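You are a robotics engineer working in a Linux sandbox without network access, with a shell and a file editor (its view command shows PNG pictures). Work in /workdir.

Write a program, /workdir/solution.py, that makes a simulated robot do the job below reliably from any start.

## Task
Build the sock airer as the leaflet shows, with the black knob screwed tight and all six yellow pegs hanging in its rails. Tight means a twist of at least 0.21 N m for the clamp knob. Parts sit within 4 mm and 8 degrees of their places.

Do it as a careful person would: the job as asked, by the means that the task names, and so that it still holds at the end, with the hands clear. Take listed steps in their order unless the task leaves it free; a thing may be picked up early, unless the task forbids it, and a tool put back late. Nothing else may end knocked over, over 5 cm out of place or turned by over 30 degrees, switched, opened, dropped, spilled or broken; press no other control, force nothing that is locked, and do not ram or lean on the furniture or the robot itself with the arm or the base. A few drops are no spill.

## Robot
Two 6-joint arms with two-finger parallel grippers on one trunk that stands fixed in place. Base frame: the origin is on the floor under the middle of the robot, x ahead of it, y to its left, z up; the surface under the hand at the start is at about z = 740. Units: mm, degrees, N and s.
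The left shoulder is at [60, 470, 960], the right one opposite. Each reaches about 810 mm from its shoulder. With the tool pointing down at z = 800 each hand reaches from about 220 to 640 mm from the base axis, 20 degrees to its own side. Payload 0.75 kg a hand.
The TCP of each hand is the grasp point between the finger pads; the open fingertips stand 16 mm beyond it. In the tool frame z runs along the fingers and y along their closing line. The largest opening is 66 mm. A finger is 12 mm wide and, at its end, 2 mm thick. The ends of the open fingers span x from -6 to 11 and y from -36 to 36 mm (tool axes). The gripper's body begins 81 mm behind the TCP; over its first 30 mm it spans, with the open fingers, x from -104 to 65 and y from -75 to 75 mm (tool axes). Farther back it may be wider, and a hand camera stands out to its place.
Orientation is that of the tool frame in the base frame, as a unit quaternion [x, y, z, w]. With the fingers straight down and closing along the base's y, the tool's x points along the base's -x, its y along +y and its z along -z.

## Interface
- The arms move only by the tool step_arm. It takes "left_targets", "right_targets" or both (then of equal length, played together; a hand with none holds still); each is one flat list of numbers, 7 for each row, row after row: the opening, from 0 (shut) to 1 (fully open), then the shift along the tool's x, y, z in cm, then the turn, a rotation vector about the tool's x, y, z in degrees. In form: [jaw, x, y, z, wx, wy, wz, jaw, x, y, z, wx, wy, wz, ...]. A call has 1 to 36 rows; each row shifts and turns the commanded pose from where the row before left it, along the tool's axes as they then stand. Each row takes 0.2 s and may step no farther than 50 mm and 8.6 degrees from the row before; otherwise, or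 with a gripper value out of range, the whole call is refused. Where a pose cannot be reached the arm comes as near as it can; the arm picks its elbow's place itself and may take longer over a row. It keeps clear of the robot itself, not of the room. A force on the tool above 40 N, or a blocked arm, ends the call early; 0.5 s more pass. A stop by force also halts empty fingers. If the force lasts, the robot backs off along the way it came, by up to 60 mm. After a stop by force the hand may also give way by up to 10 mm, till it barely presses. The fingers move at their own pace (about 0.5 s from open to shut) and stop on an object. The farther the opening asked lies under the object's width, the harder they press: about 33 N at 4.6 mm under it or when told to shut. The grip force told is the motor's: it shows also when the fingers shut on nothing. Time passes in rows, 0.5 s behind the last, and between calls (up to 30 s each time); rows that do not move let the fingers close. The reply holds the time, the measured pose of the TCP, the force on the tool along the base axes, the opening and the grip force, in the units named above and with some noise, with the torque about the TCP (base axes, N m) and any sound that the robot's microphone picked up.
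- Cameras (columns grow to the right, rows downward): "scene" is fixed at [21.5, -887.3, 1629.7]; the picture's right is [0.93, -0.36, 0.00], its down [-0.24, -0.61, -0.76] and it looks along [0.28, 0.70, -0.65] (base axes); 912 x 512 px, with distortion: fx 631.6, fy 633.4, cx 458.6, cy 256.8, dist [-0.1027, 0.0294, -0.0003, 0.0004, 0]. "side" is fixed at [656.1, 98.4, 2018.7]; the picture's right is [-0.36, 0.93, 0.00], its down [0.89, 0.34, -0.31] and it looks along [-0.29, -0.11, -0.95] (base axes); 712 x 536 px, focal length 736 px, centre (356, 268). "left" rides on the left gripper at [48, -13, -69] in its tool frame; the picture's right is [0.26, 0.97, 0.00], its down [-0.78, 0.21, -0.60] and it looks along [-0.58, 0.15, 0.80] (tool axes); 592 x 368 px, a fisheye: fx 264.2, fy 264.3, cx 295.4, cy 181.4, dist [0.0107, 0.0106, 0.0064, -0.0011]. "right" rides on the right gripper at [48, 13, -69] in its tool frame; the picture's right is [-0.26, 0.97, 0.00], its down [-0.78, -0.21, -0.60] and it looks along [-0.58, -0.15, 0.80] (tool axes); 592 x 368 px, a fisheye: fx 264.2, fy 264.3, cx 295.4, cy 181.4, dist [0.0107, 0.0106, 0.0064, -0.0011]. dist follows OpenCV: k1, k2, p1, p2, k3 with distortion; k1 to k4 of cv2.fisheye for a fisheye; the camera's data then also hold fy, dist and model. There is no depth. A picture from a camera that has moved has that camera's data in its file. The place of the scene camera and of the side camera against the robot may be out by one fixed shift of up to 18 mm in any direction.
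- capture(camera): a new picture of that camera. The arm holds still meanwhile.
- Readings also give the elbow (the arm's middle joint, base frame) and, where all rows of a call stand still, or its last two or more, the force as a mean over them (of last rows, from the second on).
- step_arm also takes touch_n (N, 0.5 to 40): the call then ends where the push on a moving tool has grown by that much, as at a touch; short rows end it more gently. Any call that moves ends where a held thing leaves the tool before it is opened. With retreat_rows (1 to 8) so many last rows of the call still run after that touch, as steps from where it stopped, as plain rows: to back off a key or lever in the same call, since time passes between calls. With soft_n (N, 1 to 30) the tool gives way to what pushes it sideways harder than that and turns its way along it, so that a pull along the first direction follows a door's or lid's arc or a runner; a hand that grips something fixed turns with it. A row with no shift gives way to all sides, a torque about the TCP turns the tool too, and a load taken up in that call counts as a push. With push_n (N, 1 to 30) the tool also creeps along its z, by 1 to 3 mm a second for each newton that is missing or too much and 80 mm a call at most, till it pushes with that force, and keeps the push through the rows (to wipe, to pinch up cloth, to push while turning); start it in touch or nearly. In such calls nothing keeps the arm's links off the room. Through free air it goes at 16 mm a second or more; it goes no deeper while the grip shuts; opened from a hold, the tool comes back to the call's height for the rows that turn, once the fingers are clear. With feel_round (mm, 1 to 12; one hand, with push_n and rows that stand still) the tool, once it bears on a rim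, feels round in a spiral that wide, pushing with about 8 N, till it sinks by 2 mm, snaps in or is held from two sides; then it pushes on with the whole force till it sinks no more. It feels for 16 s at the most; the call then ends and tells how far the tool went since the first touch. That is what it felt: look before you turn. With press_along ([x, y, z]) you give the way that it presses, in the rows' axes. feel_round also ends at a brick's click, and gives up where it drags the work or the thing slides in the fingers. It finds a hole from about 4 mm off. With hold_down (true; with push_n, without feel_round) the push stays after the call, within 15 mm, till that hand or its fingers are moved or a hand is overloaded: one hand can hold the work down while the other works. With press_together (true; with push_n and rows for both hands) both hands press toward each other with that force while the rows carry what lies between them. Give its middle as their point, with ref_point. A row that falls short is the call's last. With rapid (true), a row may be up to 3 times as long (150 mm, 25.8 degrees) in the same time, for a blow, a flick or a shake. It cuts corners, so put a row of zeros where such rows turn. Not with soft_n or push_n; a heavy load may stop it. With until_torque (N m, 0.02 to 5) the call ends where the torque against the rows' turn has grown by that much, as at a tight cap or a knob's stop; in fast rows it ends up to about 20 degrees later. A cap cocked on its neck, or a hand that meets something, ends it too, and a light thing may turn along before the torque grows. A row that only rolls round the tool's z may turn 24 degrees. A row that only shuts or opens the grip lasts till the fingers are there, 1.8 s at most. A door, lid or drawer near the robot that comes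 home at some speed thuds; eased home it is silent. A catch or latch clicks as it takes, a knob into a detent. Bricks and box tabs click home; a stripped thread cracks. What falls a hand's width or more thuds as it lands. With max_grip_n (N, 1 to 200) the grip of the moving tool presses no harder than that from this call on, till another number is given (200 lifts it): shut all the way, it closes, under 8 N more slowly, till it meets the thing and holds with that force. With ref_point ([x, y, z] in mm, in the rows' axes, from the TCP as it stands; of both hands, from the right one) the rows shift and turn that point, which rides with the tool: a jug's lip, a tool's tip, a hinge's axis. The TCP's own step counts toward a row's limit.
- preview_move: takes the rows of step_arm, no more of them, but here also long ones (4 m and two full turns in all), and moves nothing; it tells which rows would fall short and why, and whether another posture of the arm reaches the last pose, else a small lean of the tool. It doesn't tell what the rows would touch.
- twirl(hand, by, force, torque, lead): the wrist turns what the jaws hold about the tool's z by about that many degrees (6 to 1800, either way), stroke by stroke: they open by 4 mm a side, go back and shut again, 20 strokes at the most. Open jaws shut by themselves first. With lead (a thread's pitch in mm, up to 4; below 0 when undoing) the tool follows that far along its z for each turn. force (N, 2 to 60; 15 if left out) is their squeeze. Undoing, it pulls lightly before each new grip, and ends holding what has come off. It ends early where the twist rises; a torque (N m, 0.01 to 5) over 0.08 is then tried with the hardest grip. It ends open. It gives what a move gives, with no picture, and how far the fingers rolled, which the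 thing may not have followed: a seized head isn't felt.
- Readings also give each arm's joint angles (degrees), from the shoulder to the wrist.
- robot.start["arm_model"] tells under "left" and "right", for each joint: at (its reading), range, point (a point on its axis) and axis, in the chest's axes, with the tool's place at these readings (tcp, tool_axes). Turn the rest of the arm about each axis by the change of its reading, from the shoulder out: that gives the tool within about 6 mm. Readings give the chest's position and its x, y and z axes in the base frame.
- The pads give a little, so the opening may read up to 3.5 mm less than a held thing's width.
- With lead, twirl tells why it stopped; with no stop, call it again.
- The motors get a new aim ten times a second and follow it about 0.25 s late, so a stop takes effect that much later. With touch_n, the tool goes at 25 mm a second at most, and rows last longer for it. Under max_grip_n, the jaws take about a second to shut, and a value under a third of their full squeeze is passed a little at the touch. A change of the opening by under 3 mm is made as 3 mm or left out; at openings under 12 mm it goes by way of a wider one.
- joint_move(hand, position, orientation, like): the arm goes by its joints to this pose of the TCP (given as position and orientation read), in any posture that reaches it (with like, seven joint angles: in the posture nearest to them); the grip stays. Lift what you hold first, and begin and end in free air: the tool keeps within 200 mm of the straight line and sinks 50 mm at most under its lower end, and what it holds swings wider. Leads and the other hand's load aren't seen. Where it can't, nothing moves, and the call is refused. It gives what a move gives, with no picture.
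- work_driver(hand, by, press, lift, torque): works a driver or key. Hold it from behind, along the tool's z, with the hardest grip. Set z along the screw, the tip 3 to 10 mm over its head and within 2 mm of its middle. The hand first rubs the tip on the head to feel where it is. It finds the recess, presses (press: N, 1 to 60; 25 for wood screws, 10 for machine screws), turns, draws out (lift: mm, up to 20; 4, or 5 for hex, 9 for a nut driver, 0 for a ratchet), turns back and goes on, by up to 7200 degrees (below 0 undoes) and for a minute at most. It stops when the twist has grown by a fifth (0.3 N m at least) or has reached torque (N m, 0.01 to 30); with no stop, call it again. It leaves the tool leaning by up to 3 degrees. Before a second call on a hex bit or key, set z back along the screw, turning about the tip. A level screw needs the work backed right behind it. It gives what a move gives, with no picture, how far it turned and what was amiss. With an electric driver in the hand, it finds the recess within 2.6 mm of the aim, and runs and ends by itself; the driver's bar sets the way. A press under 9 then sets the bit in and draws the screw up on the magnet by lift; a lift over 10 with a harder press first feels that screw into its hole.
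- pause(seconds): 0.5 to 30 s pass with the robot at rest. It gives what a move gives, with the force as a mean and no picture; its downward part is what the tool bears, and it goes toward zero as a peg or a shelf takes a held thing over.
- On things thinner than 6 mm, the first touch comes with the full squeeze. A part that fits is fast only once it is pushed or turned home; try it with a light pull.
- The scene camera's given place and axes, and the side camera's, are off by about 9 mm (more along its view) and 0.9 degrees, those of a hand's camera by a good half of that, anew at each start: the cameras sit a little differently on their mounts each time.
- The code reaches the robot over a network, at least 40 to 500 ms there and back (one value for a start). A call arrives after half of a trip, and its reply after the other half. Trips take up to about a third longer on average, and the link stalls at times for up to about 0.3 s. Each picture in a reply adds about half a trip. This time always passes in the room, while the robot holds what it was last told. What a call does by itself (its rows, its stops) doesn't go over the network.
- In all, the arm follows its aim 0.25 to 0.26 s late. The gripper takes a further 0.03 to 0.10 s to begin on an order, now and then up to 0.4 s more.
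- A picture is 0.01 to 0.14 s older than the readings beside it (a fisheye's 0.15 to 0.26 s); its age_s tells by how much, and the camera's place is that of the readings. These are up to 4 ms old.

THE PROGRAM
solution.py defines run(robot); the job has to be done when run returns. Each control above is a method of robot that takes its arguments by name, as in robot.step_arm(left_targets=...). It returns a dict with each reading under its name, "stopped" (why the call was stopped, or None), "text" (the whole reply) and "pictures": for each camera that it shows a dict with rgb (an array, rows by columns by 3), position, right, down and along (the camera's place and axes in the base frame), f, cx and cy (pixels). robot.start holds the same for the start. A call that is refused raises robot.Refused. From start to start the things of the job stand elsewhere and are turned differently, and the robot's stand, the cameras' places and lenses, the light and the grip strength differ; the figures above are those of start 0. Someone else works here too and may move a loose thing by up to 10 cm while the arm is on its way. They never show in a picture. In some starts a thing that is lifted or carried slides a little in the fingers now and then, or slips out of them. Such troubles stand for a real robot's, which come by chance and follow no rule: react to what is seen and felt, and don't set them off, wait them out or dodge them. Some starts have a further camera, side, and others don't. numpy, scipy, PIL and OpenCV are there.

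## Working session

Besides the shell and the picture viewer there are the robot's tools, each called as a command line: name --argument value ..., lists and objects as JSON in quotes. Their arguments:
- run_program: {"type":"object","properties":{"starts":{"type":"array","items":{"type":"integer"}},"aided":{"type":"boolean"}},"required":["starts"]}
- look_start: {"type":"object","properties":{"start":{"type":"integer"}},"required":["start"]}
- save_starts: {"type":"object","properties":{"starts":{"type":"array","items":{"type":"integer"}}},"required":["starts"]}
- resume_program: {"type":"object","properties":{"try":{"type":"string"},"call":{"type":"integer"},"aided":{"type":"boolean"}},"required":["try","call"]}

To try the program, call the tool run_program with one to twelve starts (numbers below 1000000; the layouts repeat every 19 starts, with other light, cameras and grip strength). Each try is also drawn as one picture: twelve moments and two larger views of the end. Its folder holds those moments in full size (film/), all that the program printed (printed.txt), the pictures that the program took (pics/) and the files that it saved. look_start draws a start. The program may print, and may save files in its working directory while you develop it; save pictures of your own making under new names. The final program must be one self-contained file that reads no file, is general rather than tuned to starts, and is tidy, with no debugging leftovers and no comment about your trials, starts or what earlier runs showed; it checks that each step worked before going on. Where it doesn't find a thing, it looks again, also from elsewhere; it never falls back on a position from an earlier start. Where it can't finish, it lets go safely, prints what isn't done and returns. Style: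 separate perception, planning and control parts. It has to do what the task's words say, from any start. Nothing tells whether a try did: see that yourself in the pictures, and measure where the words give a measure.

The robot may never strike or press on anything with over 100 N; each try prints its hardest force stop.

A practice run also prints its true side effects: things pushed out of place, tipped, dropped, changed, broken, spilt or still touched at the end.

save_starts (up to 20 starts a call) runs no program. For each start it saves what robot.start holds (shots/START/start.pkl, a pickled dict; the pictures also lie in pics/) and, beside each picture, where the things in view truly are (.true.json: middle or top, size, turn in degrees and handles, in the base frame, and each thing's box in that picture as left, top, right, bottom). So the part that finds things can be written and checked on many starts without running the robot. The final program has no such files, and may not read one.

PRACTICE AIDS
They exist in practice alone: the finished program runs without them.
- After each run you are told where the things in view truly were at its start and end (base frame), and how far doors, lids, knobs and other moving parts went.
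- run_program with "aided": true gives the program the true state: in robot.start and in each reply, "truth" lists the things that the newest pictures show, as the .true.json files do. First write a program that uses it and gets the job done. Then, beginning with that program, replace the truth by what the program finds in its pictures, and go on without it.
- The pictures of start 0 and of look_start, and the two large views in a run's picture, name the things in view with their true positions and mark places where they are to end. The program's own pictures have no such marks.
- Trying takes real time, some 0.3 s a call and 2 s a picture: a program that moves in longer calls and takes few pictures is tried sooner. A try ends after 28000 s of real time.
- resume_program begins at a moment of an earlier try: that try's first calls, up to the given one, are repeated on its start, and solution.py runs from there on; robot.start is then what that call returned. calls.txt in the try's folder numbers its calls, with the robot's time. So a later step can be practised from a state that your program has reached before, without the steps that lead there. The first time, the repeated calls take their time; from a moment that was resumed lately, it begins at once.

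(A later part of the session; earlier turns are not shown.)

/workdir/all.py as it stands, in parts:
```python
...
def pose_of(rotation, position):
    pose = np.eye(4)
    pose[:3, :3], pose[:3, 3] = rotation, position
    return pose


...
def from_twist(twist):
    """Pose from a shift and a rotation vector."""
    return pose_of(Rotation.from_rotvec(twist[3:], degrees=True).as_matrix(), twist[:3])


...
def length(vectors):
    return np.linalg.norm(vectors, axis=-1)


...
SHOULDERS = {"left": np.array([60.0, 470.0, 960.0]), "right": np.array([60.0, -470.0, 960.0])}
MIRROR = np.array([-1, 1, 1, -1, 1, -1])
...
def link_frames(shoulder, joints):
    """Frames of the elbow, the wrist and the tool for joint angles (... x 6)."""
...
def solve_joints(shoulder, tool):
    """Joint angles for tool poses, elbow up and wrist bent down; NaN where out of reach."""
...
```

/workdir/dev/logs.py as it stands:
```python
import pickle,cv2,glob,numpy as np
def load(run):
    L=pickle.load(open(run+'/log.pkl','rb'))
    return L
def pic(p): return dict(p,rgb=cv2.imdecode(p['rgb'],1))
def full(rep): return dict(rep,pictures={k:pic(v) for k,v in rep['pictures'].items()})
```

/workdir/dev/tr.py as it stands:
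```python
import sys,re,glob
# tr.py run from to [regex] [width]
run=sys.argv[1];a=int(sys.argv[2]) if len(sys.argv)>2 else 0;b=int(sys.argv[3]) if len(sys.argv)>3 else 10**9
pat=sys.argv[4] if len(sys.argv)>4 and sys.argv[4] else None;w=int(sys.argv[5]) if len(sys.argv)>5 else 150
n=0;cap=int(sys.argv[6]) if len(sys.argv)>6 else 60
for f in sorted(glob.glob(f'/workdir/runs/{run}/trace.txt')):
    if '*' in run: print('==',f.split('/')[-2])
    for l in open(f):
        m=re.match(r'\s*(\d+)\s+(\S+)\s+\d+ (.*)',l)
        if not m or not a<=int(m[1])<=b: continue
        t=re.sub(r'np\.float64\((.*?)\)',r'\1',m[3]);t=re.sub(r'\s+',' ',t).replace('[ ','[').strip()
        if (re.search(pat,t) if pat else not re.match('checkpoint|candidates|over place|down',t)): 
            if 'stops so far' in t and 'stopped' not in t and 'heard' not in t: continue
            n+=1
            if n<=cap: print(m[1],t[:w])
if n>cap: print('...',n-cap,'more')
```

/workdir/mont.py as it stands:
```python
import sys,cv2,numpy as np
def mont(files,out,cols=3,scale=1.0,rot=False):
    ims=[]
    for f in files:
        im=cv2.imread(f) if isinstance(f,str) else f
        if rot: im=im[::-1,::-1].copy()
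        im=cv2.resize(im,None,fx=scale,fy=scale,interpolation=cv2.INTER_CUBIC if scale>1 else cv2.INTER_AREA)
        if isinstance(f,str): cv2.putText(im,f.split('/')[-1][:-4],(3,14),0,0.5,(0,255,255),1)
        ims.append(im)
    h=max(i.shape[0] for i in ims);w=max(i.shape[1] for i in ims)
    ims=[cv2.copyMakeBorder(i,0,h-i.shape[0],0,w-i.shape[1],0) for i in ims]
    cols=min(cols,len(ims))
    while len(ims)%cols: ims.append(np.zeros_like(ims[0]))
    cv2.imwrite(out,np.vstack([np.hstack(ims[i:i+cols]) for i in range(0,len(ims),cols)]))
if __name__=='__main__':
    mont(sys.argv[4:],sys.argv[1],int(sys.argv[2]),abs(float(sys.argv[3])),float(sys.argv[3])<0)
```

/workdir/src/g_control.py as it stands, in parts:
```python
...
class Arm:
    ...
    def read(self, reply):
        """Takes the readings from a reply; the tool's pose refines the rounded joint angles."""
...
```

```bash
cd /workdir; cat src/j_job.py; python dev/tr.py 026_start2 0 99999 'landing|dipped|hole|RESULT' 110 110
```

```text
# ======================================================================================
# The job
# ======================================================================================

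# Joint angles of the left arm and openings with which its camera sees the whole table; the right arm mirrors them.
SURVEY = [([-60, 0, 100, 5, 76, -53], 33), ([-56, 28, 62, 20, 75, -100], 66), ([-37, 41, 39, -14, 86, -135], 66),
          ([-29, 36, 45, 0, 86, -2], 12), ([-32, 35, 48, 11, 86, 134], 33), ([-11, 35, 46, 2, 99, 67], 66),
          ([15, 7, 90, -13, 90, 116], 50), ([-20, -21, 122, 11, 88, 51], 66)]
MOST_TROUBLES, MOST_STEPS = 14, 120


class Job:
    """Decides what to do next from what is known, and does it."""

    def __init__(self, robot):
        self.arms = {side: Arm(robot, side) for side in SIDES}
        self.models = {side: arm.model for side, arm in self.arms.items()}
        self.world, self.refusal = None, robot.Refused
        self.seatings, self.relays = {}, collections.Counter()
        self.is_known = self.is_tight = False

    def go(self, arm, joints):
        """Moves an empty hand; before anything is known of the table, it stays high over it."""
        if self.world:
            travel_to(arm, self.world, joints)
        else:
            unhindered(arm.follow([joints], learn=False))

    def sweep(self):
        """Pictures of the whole table from both hands."""
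        views = []
        self.go(self.arms["right"], mirrored(PARKED, "right"))
        for side, arm in self.arms.items():
            for joints, opening in SURVEY[::1 if side == "left" else -1]:
                joints = mirrored(joints, side)
                if not self.world or Body(arm.model, opening).clearance(self.world.obstacles(), joints) > 12:
                    arm.jaw = opening / 66
                    self.go(arm, joints)
                    views.append(arm.look())
            self.go(arm, mirrored(PARKED, side))
        return views

    def close_ups(self, points):
        """Pictures of places on the table from several sides."""
        views = []
        for point in points:
            for side, joints in places_to_look_from(self.models, point, self.world.obstacles()):
                arm = self.arm_for(side)
                arm.jaw = 1.0
                travel_to(arm, self.world, joints)
                views.append(arm.look())
        return views

    def take_stock(self):
        """Finds out where everything is. What is not found is looked for again from close by."""
        views, world = self.sweep(), self.world
        if world is None:
            calibrate(views)
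            world = self.world = World([], None)
        label_colours(views)
        tower = list(world.tower.values())
        if len(tower) == 1:
            world.tower, tower = {}, []
        kept = still_there(views, [thing for thing in world.things if thing not in tower], tower)
        world.things = tower + kept
        for is_second_look in (False, True):
            if is_second_look:
                points = sorted(world.ground.strangers(), key=lambda point: abs(point[1]))
                views += self.close_ups(points[:len(world.missing(KIT)) + 1])
                label_colours(views)
            world.things += find_things(views, world.missing(KIT + FURNISHINGS), world.things)
            settle_all(views, [thing for thing in world.things if thing not in tower], tower)
            world.ground = Ground(views, world.things)
            TRACE("stock", world.missing(KIT + FURNISHINGS), [(t.kind, t.middle().round().tolist(), round(heading(t.pose[:3, 0])), round(float(t.pose[2, 2]), 1)) for t in world.loose()])
            if not world.missing(KIT):
                break

    def arm_for(self, side):
        """One arm, once the other is out of the way."""
        for other, arm in self.arms.items():
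            if other != side:
                park(arm, self.world)
        return self.arms[side]

    def relay(self, move):
        arm = self.arm_for(move.side)
        pick(arm, self.world, move.thing, move.grasp)
        put_down(arm, self.world, move.goal)

    def slide(self, move):
        slide_base(self.arm_for(move.side), self.world, move.thing, move.grasp, move.goal)

    def seat(self, move):
        arm = self.arm_for(move.side)
        pick(arm, self.world, move.thing, move.grasp)
        insert(arm, self.world, move.goal)

    def seating(self, index):
        """The cost of seating a part once its turn has come, for each arm and grasp."""
        if index not in self.seatings:
            self.seatings[index] = seating_costs(self.models, self.world.seats(index), self.world.foreseen(index)).min(0)
        return self.seatings[index]

    def relay_for(self, thing, index):
        """The best move of a loose part to a place where it hinders nothing and is handy when its turn comes."""
        world = self.world
        way = [] if world.tower else way_of_base(world.loose("base")[0].pose, world.site)[::2]
        later = world.foreseen(index).plus(*world.loose(), *[Thing("base", pose) for pose in way])
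        move = best_relay(self.models, thing, self.seating(index), world.obstacles(), later)
        TRACE("relay for", thing.kind, index, thing.middle()[:2], move.cost, move.side, move.goal[:2, 3] if move.side else None)
        return move

    def pairs(self, kind):
        """For the loose parts of a kind: the cost of seating each without a relay, the part, and its number."""
        world, indices = self.world, self.world.open_places(kind)
        pairs = pair_up(self.models, world.loose(kind), [self.seating(index) for index in indices], world.foreseen(indices[0]))
        return [(cost, thing, indices[k]) for cost, thing, k in pairs]

    def set_aside(self, thing, depth=0):
        move = self.relay_for(thing, next(index for _, other, index in self.pairs(thing.kind) if other is thing))
        if np.isfinite(move.cost):
            self.relay(move)
        else:
            self.free(thing, lambda obstacles: taking_costs(self.models, thing, obstacles).min(), depth)

    def free(self, thing, cost_among, depth=0):
        """Moves away the loose part that most hinders the handling of a thing, or else plans a skewed grip."""
        obstacles = self.world.obstacles()
        near = sorted((other for other in self.world.loose() if other is not thing and other.kind != "base"),
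                      key=lambda other: other.distance(thing.middle()[None])[0])[:4]
        costs = [cost_among(obstacles.without(other)) for other in near]
        TRACE("free", thing.kind, [t.kind for t in near], np.array(costs))
        if np.isinf(cost_among(obstacles.without(*near))):
            for thing.skew in (15, -15, 25, -25, 0):
                if thing.skew and np.isfinite(cost_among(obstacles.without(*near))):
                    return
            near = []
        if depth > 2 or not near:
            raise Trouble(f"no way to take the {thing.kind}")
        self.set_aside(near[int(np.argmin(costs))], depth + 1)

    def choose_site(self):
        world, base = self.world, self.world.loose("base")[0]
        loose = [thing for thing in world.loose() if thing is not base]
        fixed = world.obstacles().without(*world.loose())
        for site in rank_sites(self.models, base, loose, fixed)[:60:3]:
            if np.isfinite(best_slide(self.models, base, site, fixed).cost):
                return site
        raise Trouble("no room to build")

    def place_base(self):
        """One step toward having the base where both arms can work on it."""
        world, base = self.world, self.world.loose("base")[0]
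        if world.site is None:
            world.site = self.choose_site()
            TRACE("site", base.pose[:2, 3], world.site[:2, 3], heading(world.site[:3, 0]))
        ways = base.pose @ symmetries("base")
        distances, angles = gap(world.site, ways)
        if distances[0] < 12 and angles.min() < 12:
            base.pose = ways[angles.argmin()]
            world.tower[0] = base
            self.seatings.clear()
            return
        way = way_of_base(base.pose, world.site)[:, :2, 3]
        blockers = [thing for thing in world.loose() if thing is not base and lies_in_way(thing, way)]
        if blockers:
            return self.set_aside(min(blockers, key=lambda thing: taking_costs(self.models, thing, world.obstacles()).min()))
        move = best_slide(self.models, base, world.site, world.obstacles())
        TRACE("slide", move.cost, move.side)
        if np.isfinite(move.cost):
            self.slide(move)
        else:
            self.free(base, lambda obstacles: best_slide(self.models, base, world.site, obstacles).cost)

    def lay_out(self):
        """Moves a small part that would be hard to get at, or to hand over, once the rails are up."""
        pairs = [pair for kind in ("peg", "knob", "disc") if self.world.loose(kind) for pair in self.pairs(kind)]
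        for cost, thing, index in sorted(pairs, key=lambda pair: -pair[0]):
            if cost > self.seating(index).min() + 3 * RELAY_COST and self.relays[index] < (3 if cost < DEAD_END else 6):
                move = self.relay_for(thing, index)
                if move.cost < min(cost, DEAD_END):
                    self.relays[index] += 1
                    self.relay(move)
                    return True
        return False

    def add_part(self, kind):
        """One step toward having the next part of a kind in its seat."""
        world, models = self.world, self.models
        if KIT.index(kind) <= KIT.index("red rail") and self.lay_out():
            return
        obstacles, moves = world.obstacles(), []
        for _, thing, index in self.pairs(kind):
            seats = world.seats(index)
            costs = seating_costs(models, seats, obstacles.without(thing)) + taking_costs(models, thing, obstacles)
            moves.append((cheapest(costs, thing, seats), index))
        move, index = min(moves, key=lambda entry: entry[0].cost)
        TRACE("direct", kind, index, move.thing.middle()[:2], move.cost, move.side)
        if move.cost > self.seating(index).min() + 2 * RELAY_COST:
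            relays = [(self.relay_for(other.thing, k), k) for other, k in moves if other is move or np.isinf(move.cost)]
            relay, k = min(relays, key=lambda entry: entry[0].cost)
            if relay.cost + 2 * self.relays[k] < move.cost and self.relays[k] < 8:
                self.relays[k] += 1
                return self.relay(relay)
        if np.isfinite(move.cost):
            self.seat(move)
        else:
            self.free(move.thing, lambda others: taking_costs(models, move.thing, others).min())

    def screw(self):
        costs = {side: strain(arm.model, over_knob(arm, self.world, 15), 30) for side, arm in self.arms.items()}
        screw_knob(self.arm_for(min(costs, key=costs.get)), self.world)
        self.is_tight = True

    def undone(self):
        """The steps of the leaflet that are still to do."""
        steps = [KIT[index] for index in self.world.open_places()] if self.world else list(KIT)
        if not self.is_tight:
            steps.insert(len([step for step in steps if step != "peg"]), "tightening")
        return steps

    def step(self):
        step = self.undone()[0]
        if step == "tightening":
            self.screw()
        elif not self.world.loose(step):
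            raise Trouble(f"the {step} is not to be seen")
        elif step == "base":
            self.place_base()
        else:
            self.add_part(step)

    def clear_hands(self):
        for arm in self.arms.values() if self.world else ():
            empty_hand(arm, self.world)
            park(arm, self.world)

    def build(self):
        """Does step after step; after any trouble it frees the hands and looks over the table again."""
        troubles = 0
        for _ in range(MOST_STEPS):
            CHECK(self)
            try:
                if not self.is_known:
                    self.clear_hands()
                    self.take_stock()
                    self.is_known = True
                elif self.undone():
                    self.step()
                else:
                    break
            except Rethink as news:
                TRACE("RETHINK", str(news))
            except (Trouble, self.refusal) as trouble:
                print("Trouble:", trouble)
                TRACE("TROUBLE", str(trouble), [f.name for f in _tb.extract_tb(trouble.__traceback__)][2:])
                troubles, self.is_known = troubles + 1, False
                if troubles > MOST_TROUBLES:
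                    break


def run(robot):
    job = Job(robot)
    job.build()
    job.clear_hands()
    print("Not done: " + ", ".join(job.undone()) if job.undone() else "The airer is built.")
482 hole 0.82 [-1.13 0.09 13.05 -0.36 0.26 0.03] [v005]
482 landing [-0.41 -0.08 -0.02] [0. 0. 0.]
483 dipped [-0.53 0.88 0.28 -0.93 -1.35 -0.02] [-2.6 3.2 8.4]
485 hole 0.81 [-0.99 0.34 13.5 -0.36 0.31 -0.29] [v006]
485 landing [-0.26 0.16 -0.02] [0.2 -0.01 0. ]
486 dipped [0.29 0.53 -5.18 -1.31 -2.11 -0.34] [-1.1 4.4 -0.4]
487 dipped [0.37 0.59 -7.56 -1.41 -2.42 -0.35] [-2.9 4.9 -1. ]
487 RESULT 12 1 [-58. 12. 87. -5. 83. -19.] [-1.24 0.41 0.13]
494 hole 0.76 [0.73 2.41 12.51 0.23 0.08 0.16] [v009]
494 landing [0.61 1.94 -0.01] [0. 0. 0.]
496 hole 0.77 [0.33 -0.36 12.94 -0.08 0.12 0.19] [v010]
496 landing [0.2 -0.85 0.01] [0. 0. 0.]
497 dipped [-0.16 -1.96 -6.57 -2.12 1.02 0.16] [-5. 8.9 -3.6]
498 dipped [-0.4 -2.61 -8.54 -2.38 1.14 0.15] [2.5 -3.7 4.7]
498 RESULT 8 0 [-62. 32. 56. -4. 93. -113.] [-1.07 0.46 0.35]
505 hole 0.84 [0.61 1.7 13.78 0.97 -0.44 -0.27] [v013]
505 landing [0.56 1.05 0. ] [0. 0. 0.]
507 hole 0.80 [-0.32 -0.34 13.27 0.78 -0.69 -0.37] [v014]
507 landing [-0.37 -0.96 0. ] [0. 0. 0.]
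509 hole 0.81 [3.28 1.18 14.53 1.5 -1.71 -0.3 ] [v015]
509 landing [3.22 0.54 0.01] [0. 0. 0.]
511 hole 0.84 [-0.87 0.05 13.93 1.35 -1.17 -0.02] [v016]
511 landing [-0.92 -0.56 -0.01] [0. 0. 0.]
513 hole 0.80 [2.76 -1.81 13.82 1.59 -2.52 -0.01] [v017]
513 landing [2.71 -2.42 -0.01] [0. 0. 0.]
515 hole 0.88 [-0.38 -2.03 13.07 1.41 -1.71 0.15] [v018]
515 landing [-0.43 -2.62 -0.03] [0. 0. 0.]
517 hole 0.87 [0.16 -0.09 14.87 2.07 -2.07 0.2 ] [v019]
517 landing [0.11 -0.73 -0.01] [0. 0. 0.]
518 dipped [0.59 -0.96 -2.4 0.21 -1.89 0.23] [-2.8 3.7 4.7]
519 dipped [0.16 -0.51 -2.53 0.3 -1.8 0.24] [2.7 0.5 12.3]
521 hole 0.83 [-0.17 -0.87 12.08 1.76 -2.26 0.35] [v020]
521 landing [-0.22 -1.48 -0.02] [-0.01 -0.2 0. ]
523 hole 0.82 [0.88 -1.9 13.09 2.23 -2.52 0.16] [v021]
523 landing [0.83 -2.52 -0.05] [-0.01 -0.2 0. ]
525 hole 0.80 [0.44 -1.96 13.51 2.68 -2.8 0.38] [v022]
525 landing [0.39 -2.57 -0.08] [-0.01 -0.2 0. ]
527 hole 0.75 [0.6 -1.69 13.64 2.74 -2.94 0.62] [v023]
527 landing [0.55 -2.31 -0.07] [-0.01 -0.2 0. ]
529 hole 0.79 [2.68 -1.11 13.93 3.25 -4.02 0.39] [v024]
529 landing [2.63 -1.73 -0.03] [-0.01 -0.2 0. ]
529 RESULT 9 None [-46. 18. 74. -7. 84. -97.] [-0.21 -0.71 0.88]
536 hole 0.82 [1.36 1.99 12.66 0.63 -0.1 -0.37] [v027]
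536 landing [1.42 1.45 -0.01] [0. 0. 0.]
538 hole 0.88 [0.16 -0.37 14.44 0.72 -0.29 -0.31] [v028]
538 landing [0.24 -0.96 0.01] [0. 0. 0.]
540 hole 0.87 [0.74 -2.17 14.94 0.76 -0.4 -0.09] [v029]
540 landing [0.82 -2.76 0.03] [0. 0. 0.]
542 hole 0.86 [0.14 -0.64 13.74 1.04 -0.65 0.12] [v030]
542 landing [0.22 -1.19 0.01] [0. 0. 0.]
544 hole 0.82 [1.07 -0.59 12.66 1.38 -0.75 0.01] [v031]
544 landing [1.15 -1.1 0.01] [0. 0. 0.]
546 hole 0.81 [1.1 -0.67 14.5 1.79 -0.99 0.21] [v032]
546 landing [1.19 -1.21 0. ] [0. 0. 0.]
548 hole 0.84 [-0.07 -3.55 11.45 1.27 -1.25 0.42] [v033]
548 landing [-0. -4.01 -0.04] [0. 0. 0.]
550 hole 0.82 [0.08 -1.26 15.22 2.48 -1.47 0.33] [v034]
550 landing [0.18 -1.79 -0.03] [0. 0. 0.]
552 hole 0.74 [0.18 -0.96 14.51 2.73 -1.72 0.27] [v035]
552 landing [0.28 -1.47 -0.03] [0. 0. 0.]
554 hole 0.74 [1.72 -1.75 13.55 2.77 -1.76 -0. ] [v036]
554 landing [1.81 -2.23 -0.04] [0. 0. 0.]
556 hole 0.70 [0.59 -1.05 14.16 3.07 -2. 0.06] [v037]
556 landing [0.68 -1.54 -0.04] [0. 0. 0.]
558 hole 0.65 [1.16 -0.98 13.17 3.33 -2.38 0.32] [v038]
558 landing [1.25 -1.45 -0.04] [0. 0. 0.]
558 RESULT 10 None [-41. 17. 74. -6. 84. -92.] [-0.29 -0.18 0.71]
565 hole 0.83 [-0.12 1.39 13.58 0.18 0.78 0.04] [v041]
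565 landing [0.63 1.22 0.02] [0. 0. 0.]
567 hole 0.84 [-1.16 0.86 14.05 0.22 0.99 0.14] [v042]
567 landing [-0.4 0.69 -0.01] [0. 0. 0.]
568 dipped [0.23 2.18 -0.63 -0.39 -0.97 -0. ] [0.1 0.1 6.6]
570 hole 0.53 [-0.03 -0.38 13.89 0.35 0.83 -0.23] [v043]
570 landing [0.72 -0.55 0.02] [0.2 -0.01 0. ]
571 dipped [1.92 1.62 -1.14 -0.22 -1.24 -0.23] [-5.1 6.7 4. ]
573 hole 0.77 [-1.39 0.09 14.46 0.71 0.79 -0.47] [v044]
573 landing [-0.59 -0.1 -0.01] [-0.27 0.29 -0. ]
574 dipped [0.38 1.73 -0.41 0.11 -1.24 -0.53] [-3.6 3.7 7.1]
576 hole 0.84 [0.49 -0.4 12.98 0.79 0.06 -0.24] [v045]
576 landing [1.24 -0.58 0.03] [0. -0.6 -0. ]
578 hole 0.81 [-1.95 -0.26 15.53 1.23 0.73 -0.4 ] [v046]
578 landing [-1.1 -0.46 -0.03] [0. -0.6 -0. ]
580 hole 0.82 [-0.35 1.01 14.43 1.14 0.42 -0.2 ] [v047]
580 landing [0.45 0.81 0.01] [0. -0.6 -0. ]
582 hole 0.81 [-0.85 0.77 15.42 1.26 0.6 -0.02] [v048]
582 landing [-0.02 0.57 -0.01] [0. -0.6 -0. ]
584 hole 0.81 [0.37 -0.13 14.8 1.19 0.38 0.2 ] [v049]
584 landing [1.16 -0.32 0.03] [0. -0.6 -0. ]
586 hole 0.79 [-1.27 0.02 15.47 1.5 0.78 0.14] [v050]
586 landing [-0.47 -0.17 -0.02] [0. -0.6 -0. ]
587 dipped [0.32 0.25 -4.42 0.47 -1.81 0.17] [-3.3 5.7 -0.7]
588 dipped [0.57 0.19 -6.06 0.37 -2.03 0.16] [-2.3 4.3 -0.5]
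588 RESULT 12 3 [-58. 11. 88. -6. 82. -21.] [-1.18 0.22 0.92]
595 hole 0.69 [0.1 0.92 12.45 -0.09 -0.26 0.12] [v053]
595 landing [-0.04 0.4 -0. ] [0. 0. 0.]
596 dipped [1.5 -1.76 -3.85 -1.81 0.52 0.06] [-5.5 7.9 -2.2]
597 dipped [1.43 -3.61 -8.34 -2.31 0.76 0.09] [2.9 -5. 4.5]
597 RESULT 8 0 [-62. 32. 56. -4. 93. -114.] [-0.94 0.27 0.84]
604 hole 0.80 [0.51 1.16 14.22 0.98 -0.55 -0.21] [v056]
604 landing [0.51 0.39 0. ] [0. 0. 0.]
605 dipped [1.84 -1. -2.34 -1.03 -0.26 -0.25] [-4.3 4.1 0. ]
606 dipped [1.82 -0.48 -2.42 -0.94 -0.28 -0.14] [-0.1 2.3 4.9]
608 hole 0.46 [1.66 -4.19 16.38 0.89 -0.77 0.26] [v057]
608 landing [1.65 -5.13 0.03] [-0.02 -0.2 0. ]
610 hole 0.69 [0.46 0.16 13.84 1.63 -0.92 0.74] [v058]
610 landing [0.45 -0.64 0. ] [-0.02 -0.2 0. ]
611 dipped [1.72 -1.33 -0.69 -0.11 -0.69 0.74] [-3. 4.9 2.4]
613 hole 0.68 [-0.78 -0.53 14. 1.56 -1.06 1.24] [v059]
613 landing [-0.79 -1.37 -0.03] [0.3 0.27 -0. ]
615 hole 0.58 [1.31 2.17 15.68 2.24 -1.17 1.17] [v060]
... 98 more
```

```bash
cd /workdir; cat dev/lib.py | head -60; cat dev/build.py; ls runs | tail -12; python -c "import mujoco" 2>&1 | tail -1; python -c "import numba" 2>&1 | tail -1; which gcc g++ cc
```

```text
import sys,glob,pickle,time,json
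sys.path[:0]=['/workdir/dev','/workdir']
exec(compile(''.join(open(f).read() for f in sorted(glob.glob('/workdir/src/*.py'))),'/workdir/all.py','exec'))
open('/workdir/all.py','w').write(''.join(open(f).read() for f in sorted(glob.glob('/workdir/src/*.py'))))
def TRACE(*a,**k): pass
def CHECK(*a): pass
from logs import load,full,pic
from mont import mont
np.set_printoptions(suppress=True,linewidth=220,precision=2)
cv2.setNumThreads(1)
KIND={'airer base':'base','airer post':'post','square hub':'hub','white rail':'white rail','red rail':'red rail','sock peg':'peg','round clamp disc':'disc','clamp knob':'knob','peg block':'peg block','post block':'post block','roller cover':'cover'}
def tcp(rep,h): return pose_of(Rotation.from_quat(rep[h+'_orientation']).as_matrix(),rep[h+'_position'])
def campose(p): return pose_of(Rotation.from_matrix(np.c_[p['right'],p['down'],p['along']]).as_matrix(),p['position'])
def survey_views(run,use_cam=True):
    L=load(run);models={h:ArmModel(h) for h in SIDES};views=[];st=L[0][2];truth={}
    rm={h:inverse(tcp(st,h))@campose(st['pictures'][h]) for h in SIDES}
    for n,k,r in L:
        if isinstance(r,dict):
            for t in r.get('truth',[]): truth.setdefault((t['name'],round(t['centre'][0]/8),round(t['centre'][1]/8)),t)
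        if n in('step_arm','start'): last=r
        if n=='capture':
            h=k['camera'];p=pic(r['pictures'][h]);T=campose(p)@inverse(rm[h]) if use_cam else tcp(last,h)
            views.append(View(p,models[h],solve_joints(SHOULDERS[h],T),last[h+'_width']))
    return models,views,list(truth.values())
def truth_things(truth):
    return [Thing(KIND[t['name']],shift(*t['centre'][:2],t['foot_top_z'][0])@turn('z',t['yaw'])) for t in truth if t['name'] in KIND and t['tilt']<5]
def draw(v,things,sc=2,gamma=.8,match=False):
    im=cv2.resize((255*(v.image[...,::-1]/255)**gamma).astype(np.uint8),None,fx=sc,fy=sc,interpolation=cv2.INTER_CUBIC)
    for t in things:
        s=EdgeSamples.of(v,t,things)
        if len(s.points)<2: continue
        s.match(1)
        for p,o,w in zip(s.pixels,s.offsets,s.weights): cv2.circle(im,tuple(np.round(((p+.5)*sc-.5)*16).astype(int)),int(6*sc),(255,0,255) if w>0 and abs(o)<.9 or not match else (255,255,0),-1,cv2.LINE_AA,4)
    return im[::-1,::-1].copy()
def calibrated(run):
    models,views,truth=survey_views(run);e,c,th=pickle.load(open('/workdir/dev/cal7.pkl','rb'))[run]
    for h in SIDES: models[h].errors=e[h].copy()
    for v,cc in zip(views,c): v.place(cc);v.mask_fingers()
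    return models,views,[Thing(k,p) for k,p in th],truth
def compare(things,truth):
    tt=[t for t in truth if t['name'] in KIND];A=[];B=[]
    for t in things:
        if t.kind in('base','hub','disc','red rail','white rail','post block'):
            c=[x for x in tt if KIND[x['name']]==t.kind]
            if c: A.append(t.middle()[:2]);B.append(c[0]['centre'][:2])
    A=np.array(A);B=np.array(B);a=A-A.mean(0);b=B-B.mean(0);th=np.degrees(np.arctan2((a[:,0]*b[:,1]-a[:,1]*b[:,0]).sum(),(a*b).sum()))
    G=shift(*B.mean(0))@turn('z',th)@shift(*-A.mean(0));out=[]
    for t in things:
        c=[x for x in tt if KIND[x['name']]==t.kind];m=carry(G,t.middle()[None])[0]
        if not c: continue
        x=min(c,key=lambda x:length(m[:2]-x['centre'][:2]));p=360/len(symmetries(t.kind));dy=(heading((G@t.pose)[:3,0])-x['yaw']+p/2)%p-p/2
        e=length(m[:2]-x['centre'][:2])
        if e>2.5 or (p>20 and abs(dy)>7) or (t.pose[2,2]<.9)!=(x['tilt']>20): out.append(f"{t.kind} {e:.1f}mm {dy:.0f}deg up{t.pose[2,2]:.1f}/{x['tilt']}")
    return f'n={len(things)} gauge {B.mean(0)-A.mean(0)} {th:.1f}',out
def topview(g,things):
    im=np.zeros(g.heights.shape+(3,),np.uint8);im[g.table]=(0,80,0);hm=cv2.applyColorMap(np.clip(g.heights*.9,0,255).astype(np.uint8),cv2.COLORMAP_JET);im[g.heights>0]=hm[g.heights>0]
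    im=cv2.resize(im,None,fx=3,fy=3,interpolation=cv2.INTER_NEAREST)
    for t in things:
        for h in t.hulls(): cv2.polylines(im,[cv2.convexHull((((h[:,:2]-g.origin)/g.step+.5)*3)[:,::-1].astype(np.int32))],True,(255,255,255))
    return im[::-1,::-1].copy()
"""build.py dev [run call] [extra.py] | final"""
import sys,glob,re
src=''.join(open(f).read() for f in sorted(glob.glob('/workdir/src/*.py')))
if sys.argv[1]=='final':
    src=''.join(l for l in src.splitlines(True) if not re.match(r'\s*(TRACE|CHECK)\(',l))
    open('/workdir/solution.py','w').write(src)
else:
    a=sys.argv[2:];extra=open(a.pop()).read() if a and a[-1].endswith('.py') else ''
    cp=repr(f'/workdir/runs/{a[0]}/cp{a[1]}.pkl') if a else None
    open('/workdir/solution.py','w').write(src+open('/workdir/dev/rec.py').read()+f'''
def main(job):
    job.build(); job.clear_hands()
    print("Not done: " + ", ".join(job.undone()) if job.undone() else "The airer is built.")
{extra}
def run(robot):
    import resource
    r = Recorder(robot, {a[1] if a else 0})
    try: main(RESTORE({cp}) if {cp} else Job(r))
    except Exception: print(_tb.format_exc()[-700:]); TRACE(_tb.format_exc())
    finally: r.save(); print("cpu", round(_tm.process_time()), "MB", resource.getrusage(0).ru_maxrss >> 10, "calls", r.calls, "t", r.time)
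''')
017_start2
018_start2
019_start2
020_start2
021_start2
022_start2
023_start2
024_start2
024_start4
024_start8
025_start2
026_start2
ModuleNotFoundError: No module named 'numba'which: no gcc in (/usr/local/sbin:/usr/local/bin:/usr/sbin:/usr/bin:/sbin:/bin)
which: no g++ in (/usr/local/sbin:/usr/local/bin:/usr/sbin:/usr/bin:/sbin:/bin)
which: no cc in (/usr/local/sbin:/usr/local/bin:/usr/sbin:/usr/bin:/sbin:/bin)
```

```bash
cd /workdir; export OMP_NUM_THREADS=1; cat > dev/t24.py <<'EOF'
# joint stiffness and IK slop from my own logs: torque readings against (my command - measured joints)
exec(open('/workdir/dev/lib.py').read())
def series(run,side):
    L=load(run);cmd=None;out=[]
    for n,k,r in L:
        if not isinstance(r,dict) or n in('start','capture'): continue
        rows=None
        if n=='joint_move' and k['hand']==side: cmd=pose_of(Rotation.from_quat(k['orientation']).as_matrix(),k['position'])
        elif n=='step_arm' and side+'_targets' in k and cmd is not None:
            rows=np.array(k[side+'_targets']).reshape(-1,7)[:,1:]*[10,10,10,1,1,1]
            for w in rows: cmd=cmd@from_twist(w)
            if r['stopped'] or 'push_n' in k: cmd=None
        else: continue
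        if cmd is None: continue
        q=np.delete(r[side+'_joint angles'],2)*(MIRROR if side=='left' else 1)
        T=link_frames(SHOULDERS[side],q+np.eye(7,6,-1)*.01)[2]
        J=np.array([np.r_[(t[:3,3]-T[0,:3,3])/1000,Rotation.from_matrix(t[:3,:3]@T[0,:3,:3].T).as_rotvec()] for t in T[1:]])/np.radians(.01)
        tau=-J@np.r_[r[side+'_ft_force'],r[side+'_torque']]
        out.append((n,rows,solve_joints(SHOULDERS[side],cmd),q,tau,J))
    return out
if __name__=='__main__':
  for run,side in(('024_start2','left'),('024_start4','right'),('024_start8','right')):
    S=series(run,side);print(run,len(S))
    qc=np.array([s[2] for s in S]);q=np.array([s[3] for s in S]);tau=np.array([s[4] for s in S]);ok=np.isfinite(qc).all(1)&(np.abs(qc-q).max(1)<5)
    reach=np.array([length(link_frames(np.zeros(3),x)[1][:2,3]) for x in q])
    for j in range(6):
        A=np.c_[np.radians(qc-q)[ok,j],np.ones(ok.sum()),reach[ok]/400];c=np.linalg.lstsq(A,tau[ok,j],rcond=None)[0]
        res=tau[ok,j]-A@c;print(j,c,'res Nm %.3f'%res.std(),'tau sd %.2f'%tau[ok,j].std(),'pct',np.percentile(tau[ok,j],[10,50,90]),'res deg %.2f'%np.degrees(res.std()/c[0]))
EOF
python dev/t24.py
```

```text
Traceback (most recent call last):
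  File "/workdir/dev/t24.py", line 23, in <module>
    S=series(run,side);print(run,len(S))
  File "/workdir/dev/t24.py", line 4, in series
    L=load(run);cmd=None;out=[]
  File "/workdir/dev/logs.py", line 3, in load
    L=pickle.load(open(run+'/log.pkl','rb'))
                  ~~~~^^^^^^^^^^^^^^^^^^^^^
FileNotFoundError: [Errno 2] No such file or directory: '024_start2/log.pkl'
```

```bash
cd /workdir; export OMP_NUM_THREADS=1; sed -i "s|L=load(run);cmd=None|L=load('/workdir/runs/'+run);cmd=None|" dev/t24.py; python dev/t24.py
```

```text
024_start2 473
0 [63.64 -0.22  0.2 ] res Nm 0.535 tau sd 0.57 pct [-0.61 -0.03  0.58] res deg 0.48
1 [63.56  2.28 -0.98] res Nm 1.540 tau sd 1.95 pct [-2.01  0.17  3.02] res deg 1.39
2 [157.58   1.46  -0.35] res Nm 1.726 tau sd 2.29 pct [-3.13  0.16  3.02] res deg 0.63
3 [16.26 -0.27  0.23] res Nm 0.262 tau sd 0.28 pct [-0.31 -0.02  0.27] res deg 0.92
4 [14.08  0.75 -0.95] res Nm 1.526 tau sd 1.54 pct [-2.42 -0.09  1.79] res deg 6.21
5 [ 4.68 -0.02  0.02] res Nm 0.044 tau sd 0.05 pct [-0.05 -0.    0.04] res deg 0.54
024_start4 586
0 [23.08 -0.01 -0.02] res Nm 0.404 tau sd 0.41 pct [-0.53 -0.03  0.45] res deg 1.00
1 [44.65  1.28 -0.26] res Nm 1.669 tau sd 1.86 pct [-2.28  0.26  2.01] res deg 2.14
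2 [158.96   3.36  -1.96] res Nm 2.061 tau sd 2.67 pct [-3.69  0.77  3.54] res deg 0.74
3 [ 9.77 -0.01  0.02] res Nm 0.179 tau sd 0.18 pct [-0.19  0.02  0.24] res deg 1.05
4 [-6.68  2.22 -2.08] res Nm 1.667 tau sd 1.73 pct [-2.59  0.06  2.25] res deg -14.29
5 [ 2.53 -0.02  0.02] res Nm 0.038 tau sd 0.04 pct [-0.04 -0.01  0.04] res deg 0.85
024_start8 352
0 [31.09  0.01 -0.1 ] res Nm 0.589 tau sd 0.60 pct [-0.8  -0.09  0.61] res deg 1.09
1 [41.83  1.58 -0.62] res Nm 1.735 tau sd 1.90 pct [-1.85  0.19  2.3 ] res deg 2.38
2 [151.7    2.19  -0.94] res Nm 2.088 tau sd 2.70 pct [-3.51  1.04  3.37] res deg 0.79
3 [ 5.89  0.08 -0.02] res Nm 0.276 tau sd 0.28 pct [-0.27  0.04  0.36] res deg 2.69
4 [34.09  1.91 -1.9 ] res Nm 1.836 tau sd 1.93 pct [-2.72  0.02  2.2 ] res deg 3.09
5 [ 3.01 -0.02  0.01] res Nm 0.043 tau sd 0.05 pct [-0.05 -0.    0.04] res deg 0.82
```

```bash
cd /workdir; export OMP_NUM_THREADS=1; cat > dev/t25.py <<'EOF'
__name__='x';exec(open('/workdir/dev/t24.py').read())
S=series('026_start2','left')
L=load('/workdir/runs/026_start2')
F=[(r['left_ft_force'],r['left_torque']) for n,k,r in L if isinstance(r,dict) and n in('step_arm','joint_move') and ('left_targets' in k or k.get('hand')=='left')]
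print(len(S),len(F))
for s,f in list(zip(S,F[-len(S):]))[20:60]: print(s[0][:4],(s[2]-s[3]),np.array(f[0]),np.array(f[1]),s[4])
EOF
python dev/t25.py
```

```text
0 147
```

```bash
cd /workdir; export OMP_NUM_THREADS=1; cat > dev/t25.py <<'EOF'
__name__='x';exec(open('/workdir/dev/t24.py').read().replace("out.append((n,rows,solve_joints(SHOULDERS[side],cmd),q,tau,J))","out.append((n,rows,solve_joints(SHOULDERS[side],cmd),q,tau,J,np.array(r[side+'_ft_force']),np.array(r[side+'_torque'])))"))
S=series('024_start2','left')
for s in S[150:185]: print(s[0][:4],(s[2]-s[3]),s[6],s[7],s[4])
qc=np.array([s[2] for s in S]);q=np.array([s[3] for s in S]);d=qc-q;ok=np.isfinite(qc).all(1)&(np.abs(d).max(1)<5)
tv=np.array([-s[5][:,:3]@s[6] for s in S]);tw=np.array([-s[5][:,3:]@s[7] for s in S])
for j in range(6):
    print(j,'corr force part',np.corrcoef(tv[ok,j],d[ok,j])[0,1].round(2),'torque part',np.corrcoef(tw[ok,j],d[ok,j])[0,1].round(2))
EOF
python dev/t25.py
```

```text
step [-0.2  -0.07 -0.19 -0.18 -0.27 -0.48] [ 1.7 -1.2  3.8] [ 0.25  0.11 -0.06] [-0.32  1.41  1.34 -0.16  0.12 -0.05]
step [-0.18 -0.04 -0.3  -0.19  0.05 -0.19] [ 1.6 -0.9  3.7] [ 0.27  0.12 -0.05] [-0.36  1.37  1.23 -0.18  0.04 -0.03]
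step [-0.27 -0.03 -0.36  0.11 -0.26 -0.45] [ 1.  -0.1  2.8] [ 0.21  0.25 -0.02] [-0.34  0.95  0.67 -0.03 -0.19 -0.01]
step [-0.12  0.74  0.2  -0.07 -0.47 -0.14] [-0.1  2.6 11.7] [ 0.23 -0.08  0.01] [-0.58  5.08  2.63 -0.34 -0.56  0.01]
join [-0.06 -1.18 -0.48 -0.06 -0.01 -0.19] [-1.8  4.6 -0.8] [-0.15 -0.31 -0.01] [-0.36 -0.16 -1.31 -0.37 -0.68 -0.02]
step [-0.06 -1.18 -0.38 -0.06 -0.01 -0.09] [-1.4  3.3 -2. ] [-0.1  -0.03 -0.03] [-0.2  -0.87 -1.48 -0.11 -0.61 -0.03]
step [-0.12 -2.57 -0.63 -0.15  0.16 -0.15] [ 0.4  0.5 -5.7] [-0.16 -0.2   0.01] [-0.28 -2.33 -1.52 -0.25  0.18 -0.  ]
step [ 0.05  0.09  0.1   0.54 -0.11 -0.59] [ 1.6 -1.6  3.3] [0.12 0.26 0.03] [0.13 1.08 1.25 0.07 0.12 0.01]
step [ 0.04 -0.06  0.27  0.82 -0.12 -0.95] [ 2.4 -1.9  4.1] [0.12 0.22 0.06] [0.06 1.54 1.76 0.04 0.3  0.04]
step [ 0.09 -1.87 -0.51 -0.2   0.1  -0.09] [-1.9  0.5 -6. ] [-0.03 -0.31  0.  ] [ 0.16 -1.86 -1.58 -0.18  0.02 -0.04]
step [-0.16 -0.11  0.18 -0.08 -0.15  0.06] [ 2.1 -0.6  4.5] [ 0.15  0.23 -0.04] [-0.13  1.48  1.4   0.04  0.09  0.  ]
step [ 0.03 -0.15  0.25 -0.17  0.1  -0.02] [ 2.9 -0.6  4.6] [ 0.05  0.24 -0.06] [-0.24  1.73  1.74  0.05  0.26 -0.03]
step [ 0.02 -0.04  0.12  0.03 -0.36 -0.  ] [-1.   1.6  7.6] [ 0.02  0.17 -0.08] [-0.18  1.82  0.15 -0.08 -0.58 -0.06]
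step [ 0.12 -0.04  0.12 -0.17 -0.16  0.1 ] [-1.2  1.4  9. ] [ 0.01 -0.03 -0.02] [-0.16  2.42  0.49 -0.02 -0.43 -0.02]
step [ 0.12 -1.89 -0.55 -0.27  0.34  0.14] [-0.9  1.  -6.3] [-0.11 -0.27  0.08] [-0.2  -1.84 -1.27 -0.14  0.18  0.04]
step [-0.08 -0.16 -0.85  0.08  0.12 -0.09] [-6.1  9.4 -6.3] [-0.14 -0.04  0.02] [ 0.05 -1.63 -3.77 -0.1  -2.38  0.02]
step [ 0.02 -0.26 -0.35 -0.12  0.02  0.01] [-2.8  3.5  1.3] [ 0.05 -0.02 -0.01] [ 0.27  0.81 -0.52  0.04 -0.88 -0.01]
step [-0.24 -0.06  0.01 -0.22 -0.19 -0.19] [ 0.9 -1.3  4. ] [ 0.29  0.11 -0.05] [ 0.03  1.6   1.37  0.    0.11 -0.03]
step [-0.12 -0.43  0.52 -0.49 -0.67 -0.01] [ 2.2 -1.2  4.2] [ 0.25  0.08 -0.05] [-0.53  1.74  1.62 -0.21  0.29 -0.03]
step [-0.12 -0.16 -0.06 -0.34 -0.34 -0.24] [ 1.8 -1.2  3.6] [ 0.26  0.1  -0.08] [-0.33  1.43  1.36 -0.15  0.21 -0.06]
step [-0.02 -0.27 -0.01 -0.17 -0.24  0.11] [ 0.6 -0.6  3.4] [ 0.26  0.11 -0.05] [-0.04  1.35  1.01 -0.02 -0.04 -0.03]
step [-0.03 -0.19  0.09 -0.12 -0.33 -0.12] [ 1.6 -1.2  3.9] [0.24 0.14 0.  ] [-0.34  1.59  1.43 -0.05  0.19  0.03]
step [ 0.24 -0.18  0.03 -0.35 -0.12  0.35] [ 1.2 -2.3  4.1] [0.27 0.11 0.02] [0.1  1.69 1.66 0.1  0.32 0.04]
step [ 0.31 -0.08  0.2  -0.38 -0.22  0.31] [ 2.7 -2.4 10.4] [ 0.33  0.15 -0.01] [-0.46  4.72  3.85  0.    0.59  0.02]
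join [-0.11 -1.31 -0.37  0.23  0.16  0.02] [ 1.4 -2.5 -0.1] [-0.02  0.01  0.01] [ 0.08 -0.03  0.72  0.09  0.57  0.01]
step [-0.11 -1.31 -0.37  0.23  0.06  0.02] [ 1.9 -3.   0. ] [-0.04  0.03  0.01] [0.01 0.03 0.93 0.1  0.72 0.01]
step [ 0.08 -2.46 -0.97 -0.1   0.29  0.17] [ 0.  -1.  -5.4] [-0.22 -0.14 -0.01] [ 0.27 -2.37 -1.3   0.03  0.29 -0.03]
step [-0.26  0.09  0.01  0.12 -0.19 -0.57] [ 2.4 -0.6  3.1] [ 0.1   0.21 -0.04] [-0.05  1.24  1.39 -0.13  0.2  -0.05]
step [-0.26  0.02 -0.12  0.2  -0.07 -0.64] [ 2.4 -0.2  3.9] [0.11 0.26 0.02] [-0.24  1.46  1.43 -0.14  0.1   0.  ]
step [-0.09  0.06  0.   -0.1  -0.24 -0.41] [ 1.8 -1.8  3.5] [ 0.1   0.23 -0.06] [ 0.44  1.39  1.38  0.05  0.17 -0.07]
step [-0.06 -0.04 -0.02  0.58 -0.   -0.89] [ 1.  -1.   3.8] [0.1  0.26 0.08] [ 0.14  1.32  0.93  0.1  -0.08  0.06]
step [-0.07 -0.16  0.03 -0.05 -0.21 -0.12] [-1.   0.8  4. ] [ 0.12  0.14 -0.06] [-0.09  0.99 -0.06 -0.15 -0.49 -0.07]
step [-0.07 -0.16  0.03  0.05 -0.01 -0.32] [ 1.1 -0.2  5.5] [-0.03  0.   -0.03] [-0.03  2.17  1.39 -0.09  0.14 -0.03]
step [-0.04 -2.1  -0.72 -0.03  0.39  0.19] [-1.1  0.2 -5.8] [-0.06 -0.25 -0.05] [ 0.11 -1.98 -1.27  0.02  0.13 -0.03]
step [-0.15  0.03 -1.14 -0.17  0.21  0.06] [-5.9 10.4 -4.2] [-0.11  0.02  0.06] [-0.44 -1.4  -3.6  -0.18 -2.4   0.07]
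0 corr force part 0.36 torque part -0.03
1 corr force part 0.61 torque part -0.4
2 corr force part 0.67 torque part -0.41
3 corr force part 0.11 torque part 0.53
4 corr force part -0.07 torque part 0.59
5 corr force part nan torque part 0.54
numpy/lib/_function_base_impl.py:3065: RuntimeWarning: invalid value encountered in divide
  c /= stddev[:, None]
numpy/lib/_function_base_impl.py:3066: RuntimeWarning: invalid value encountered in divide
  c /= stddev[None, :]
```

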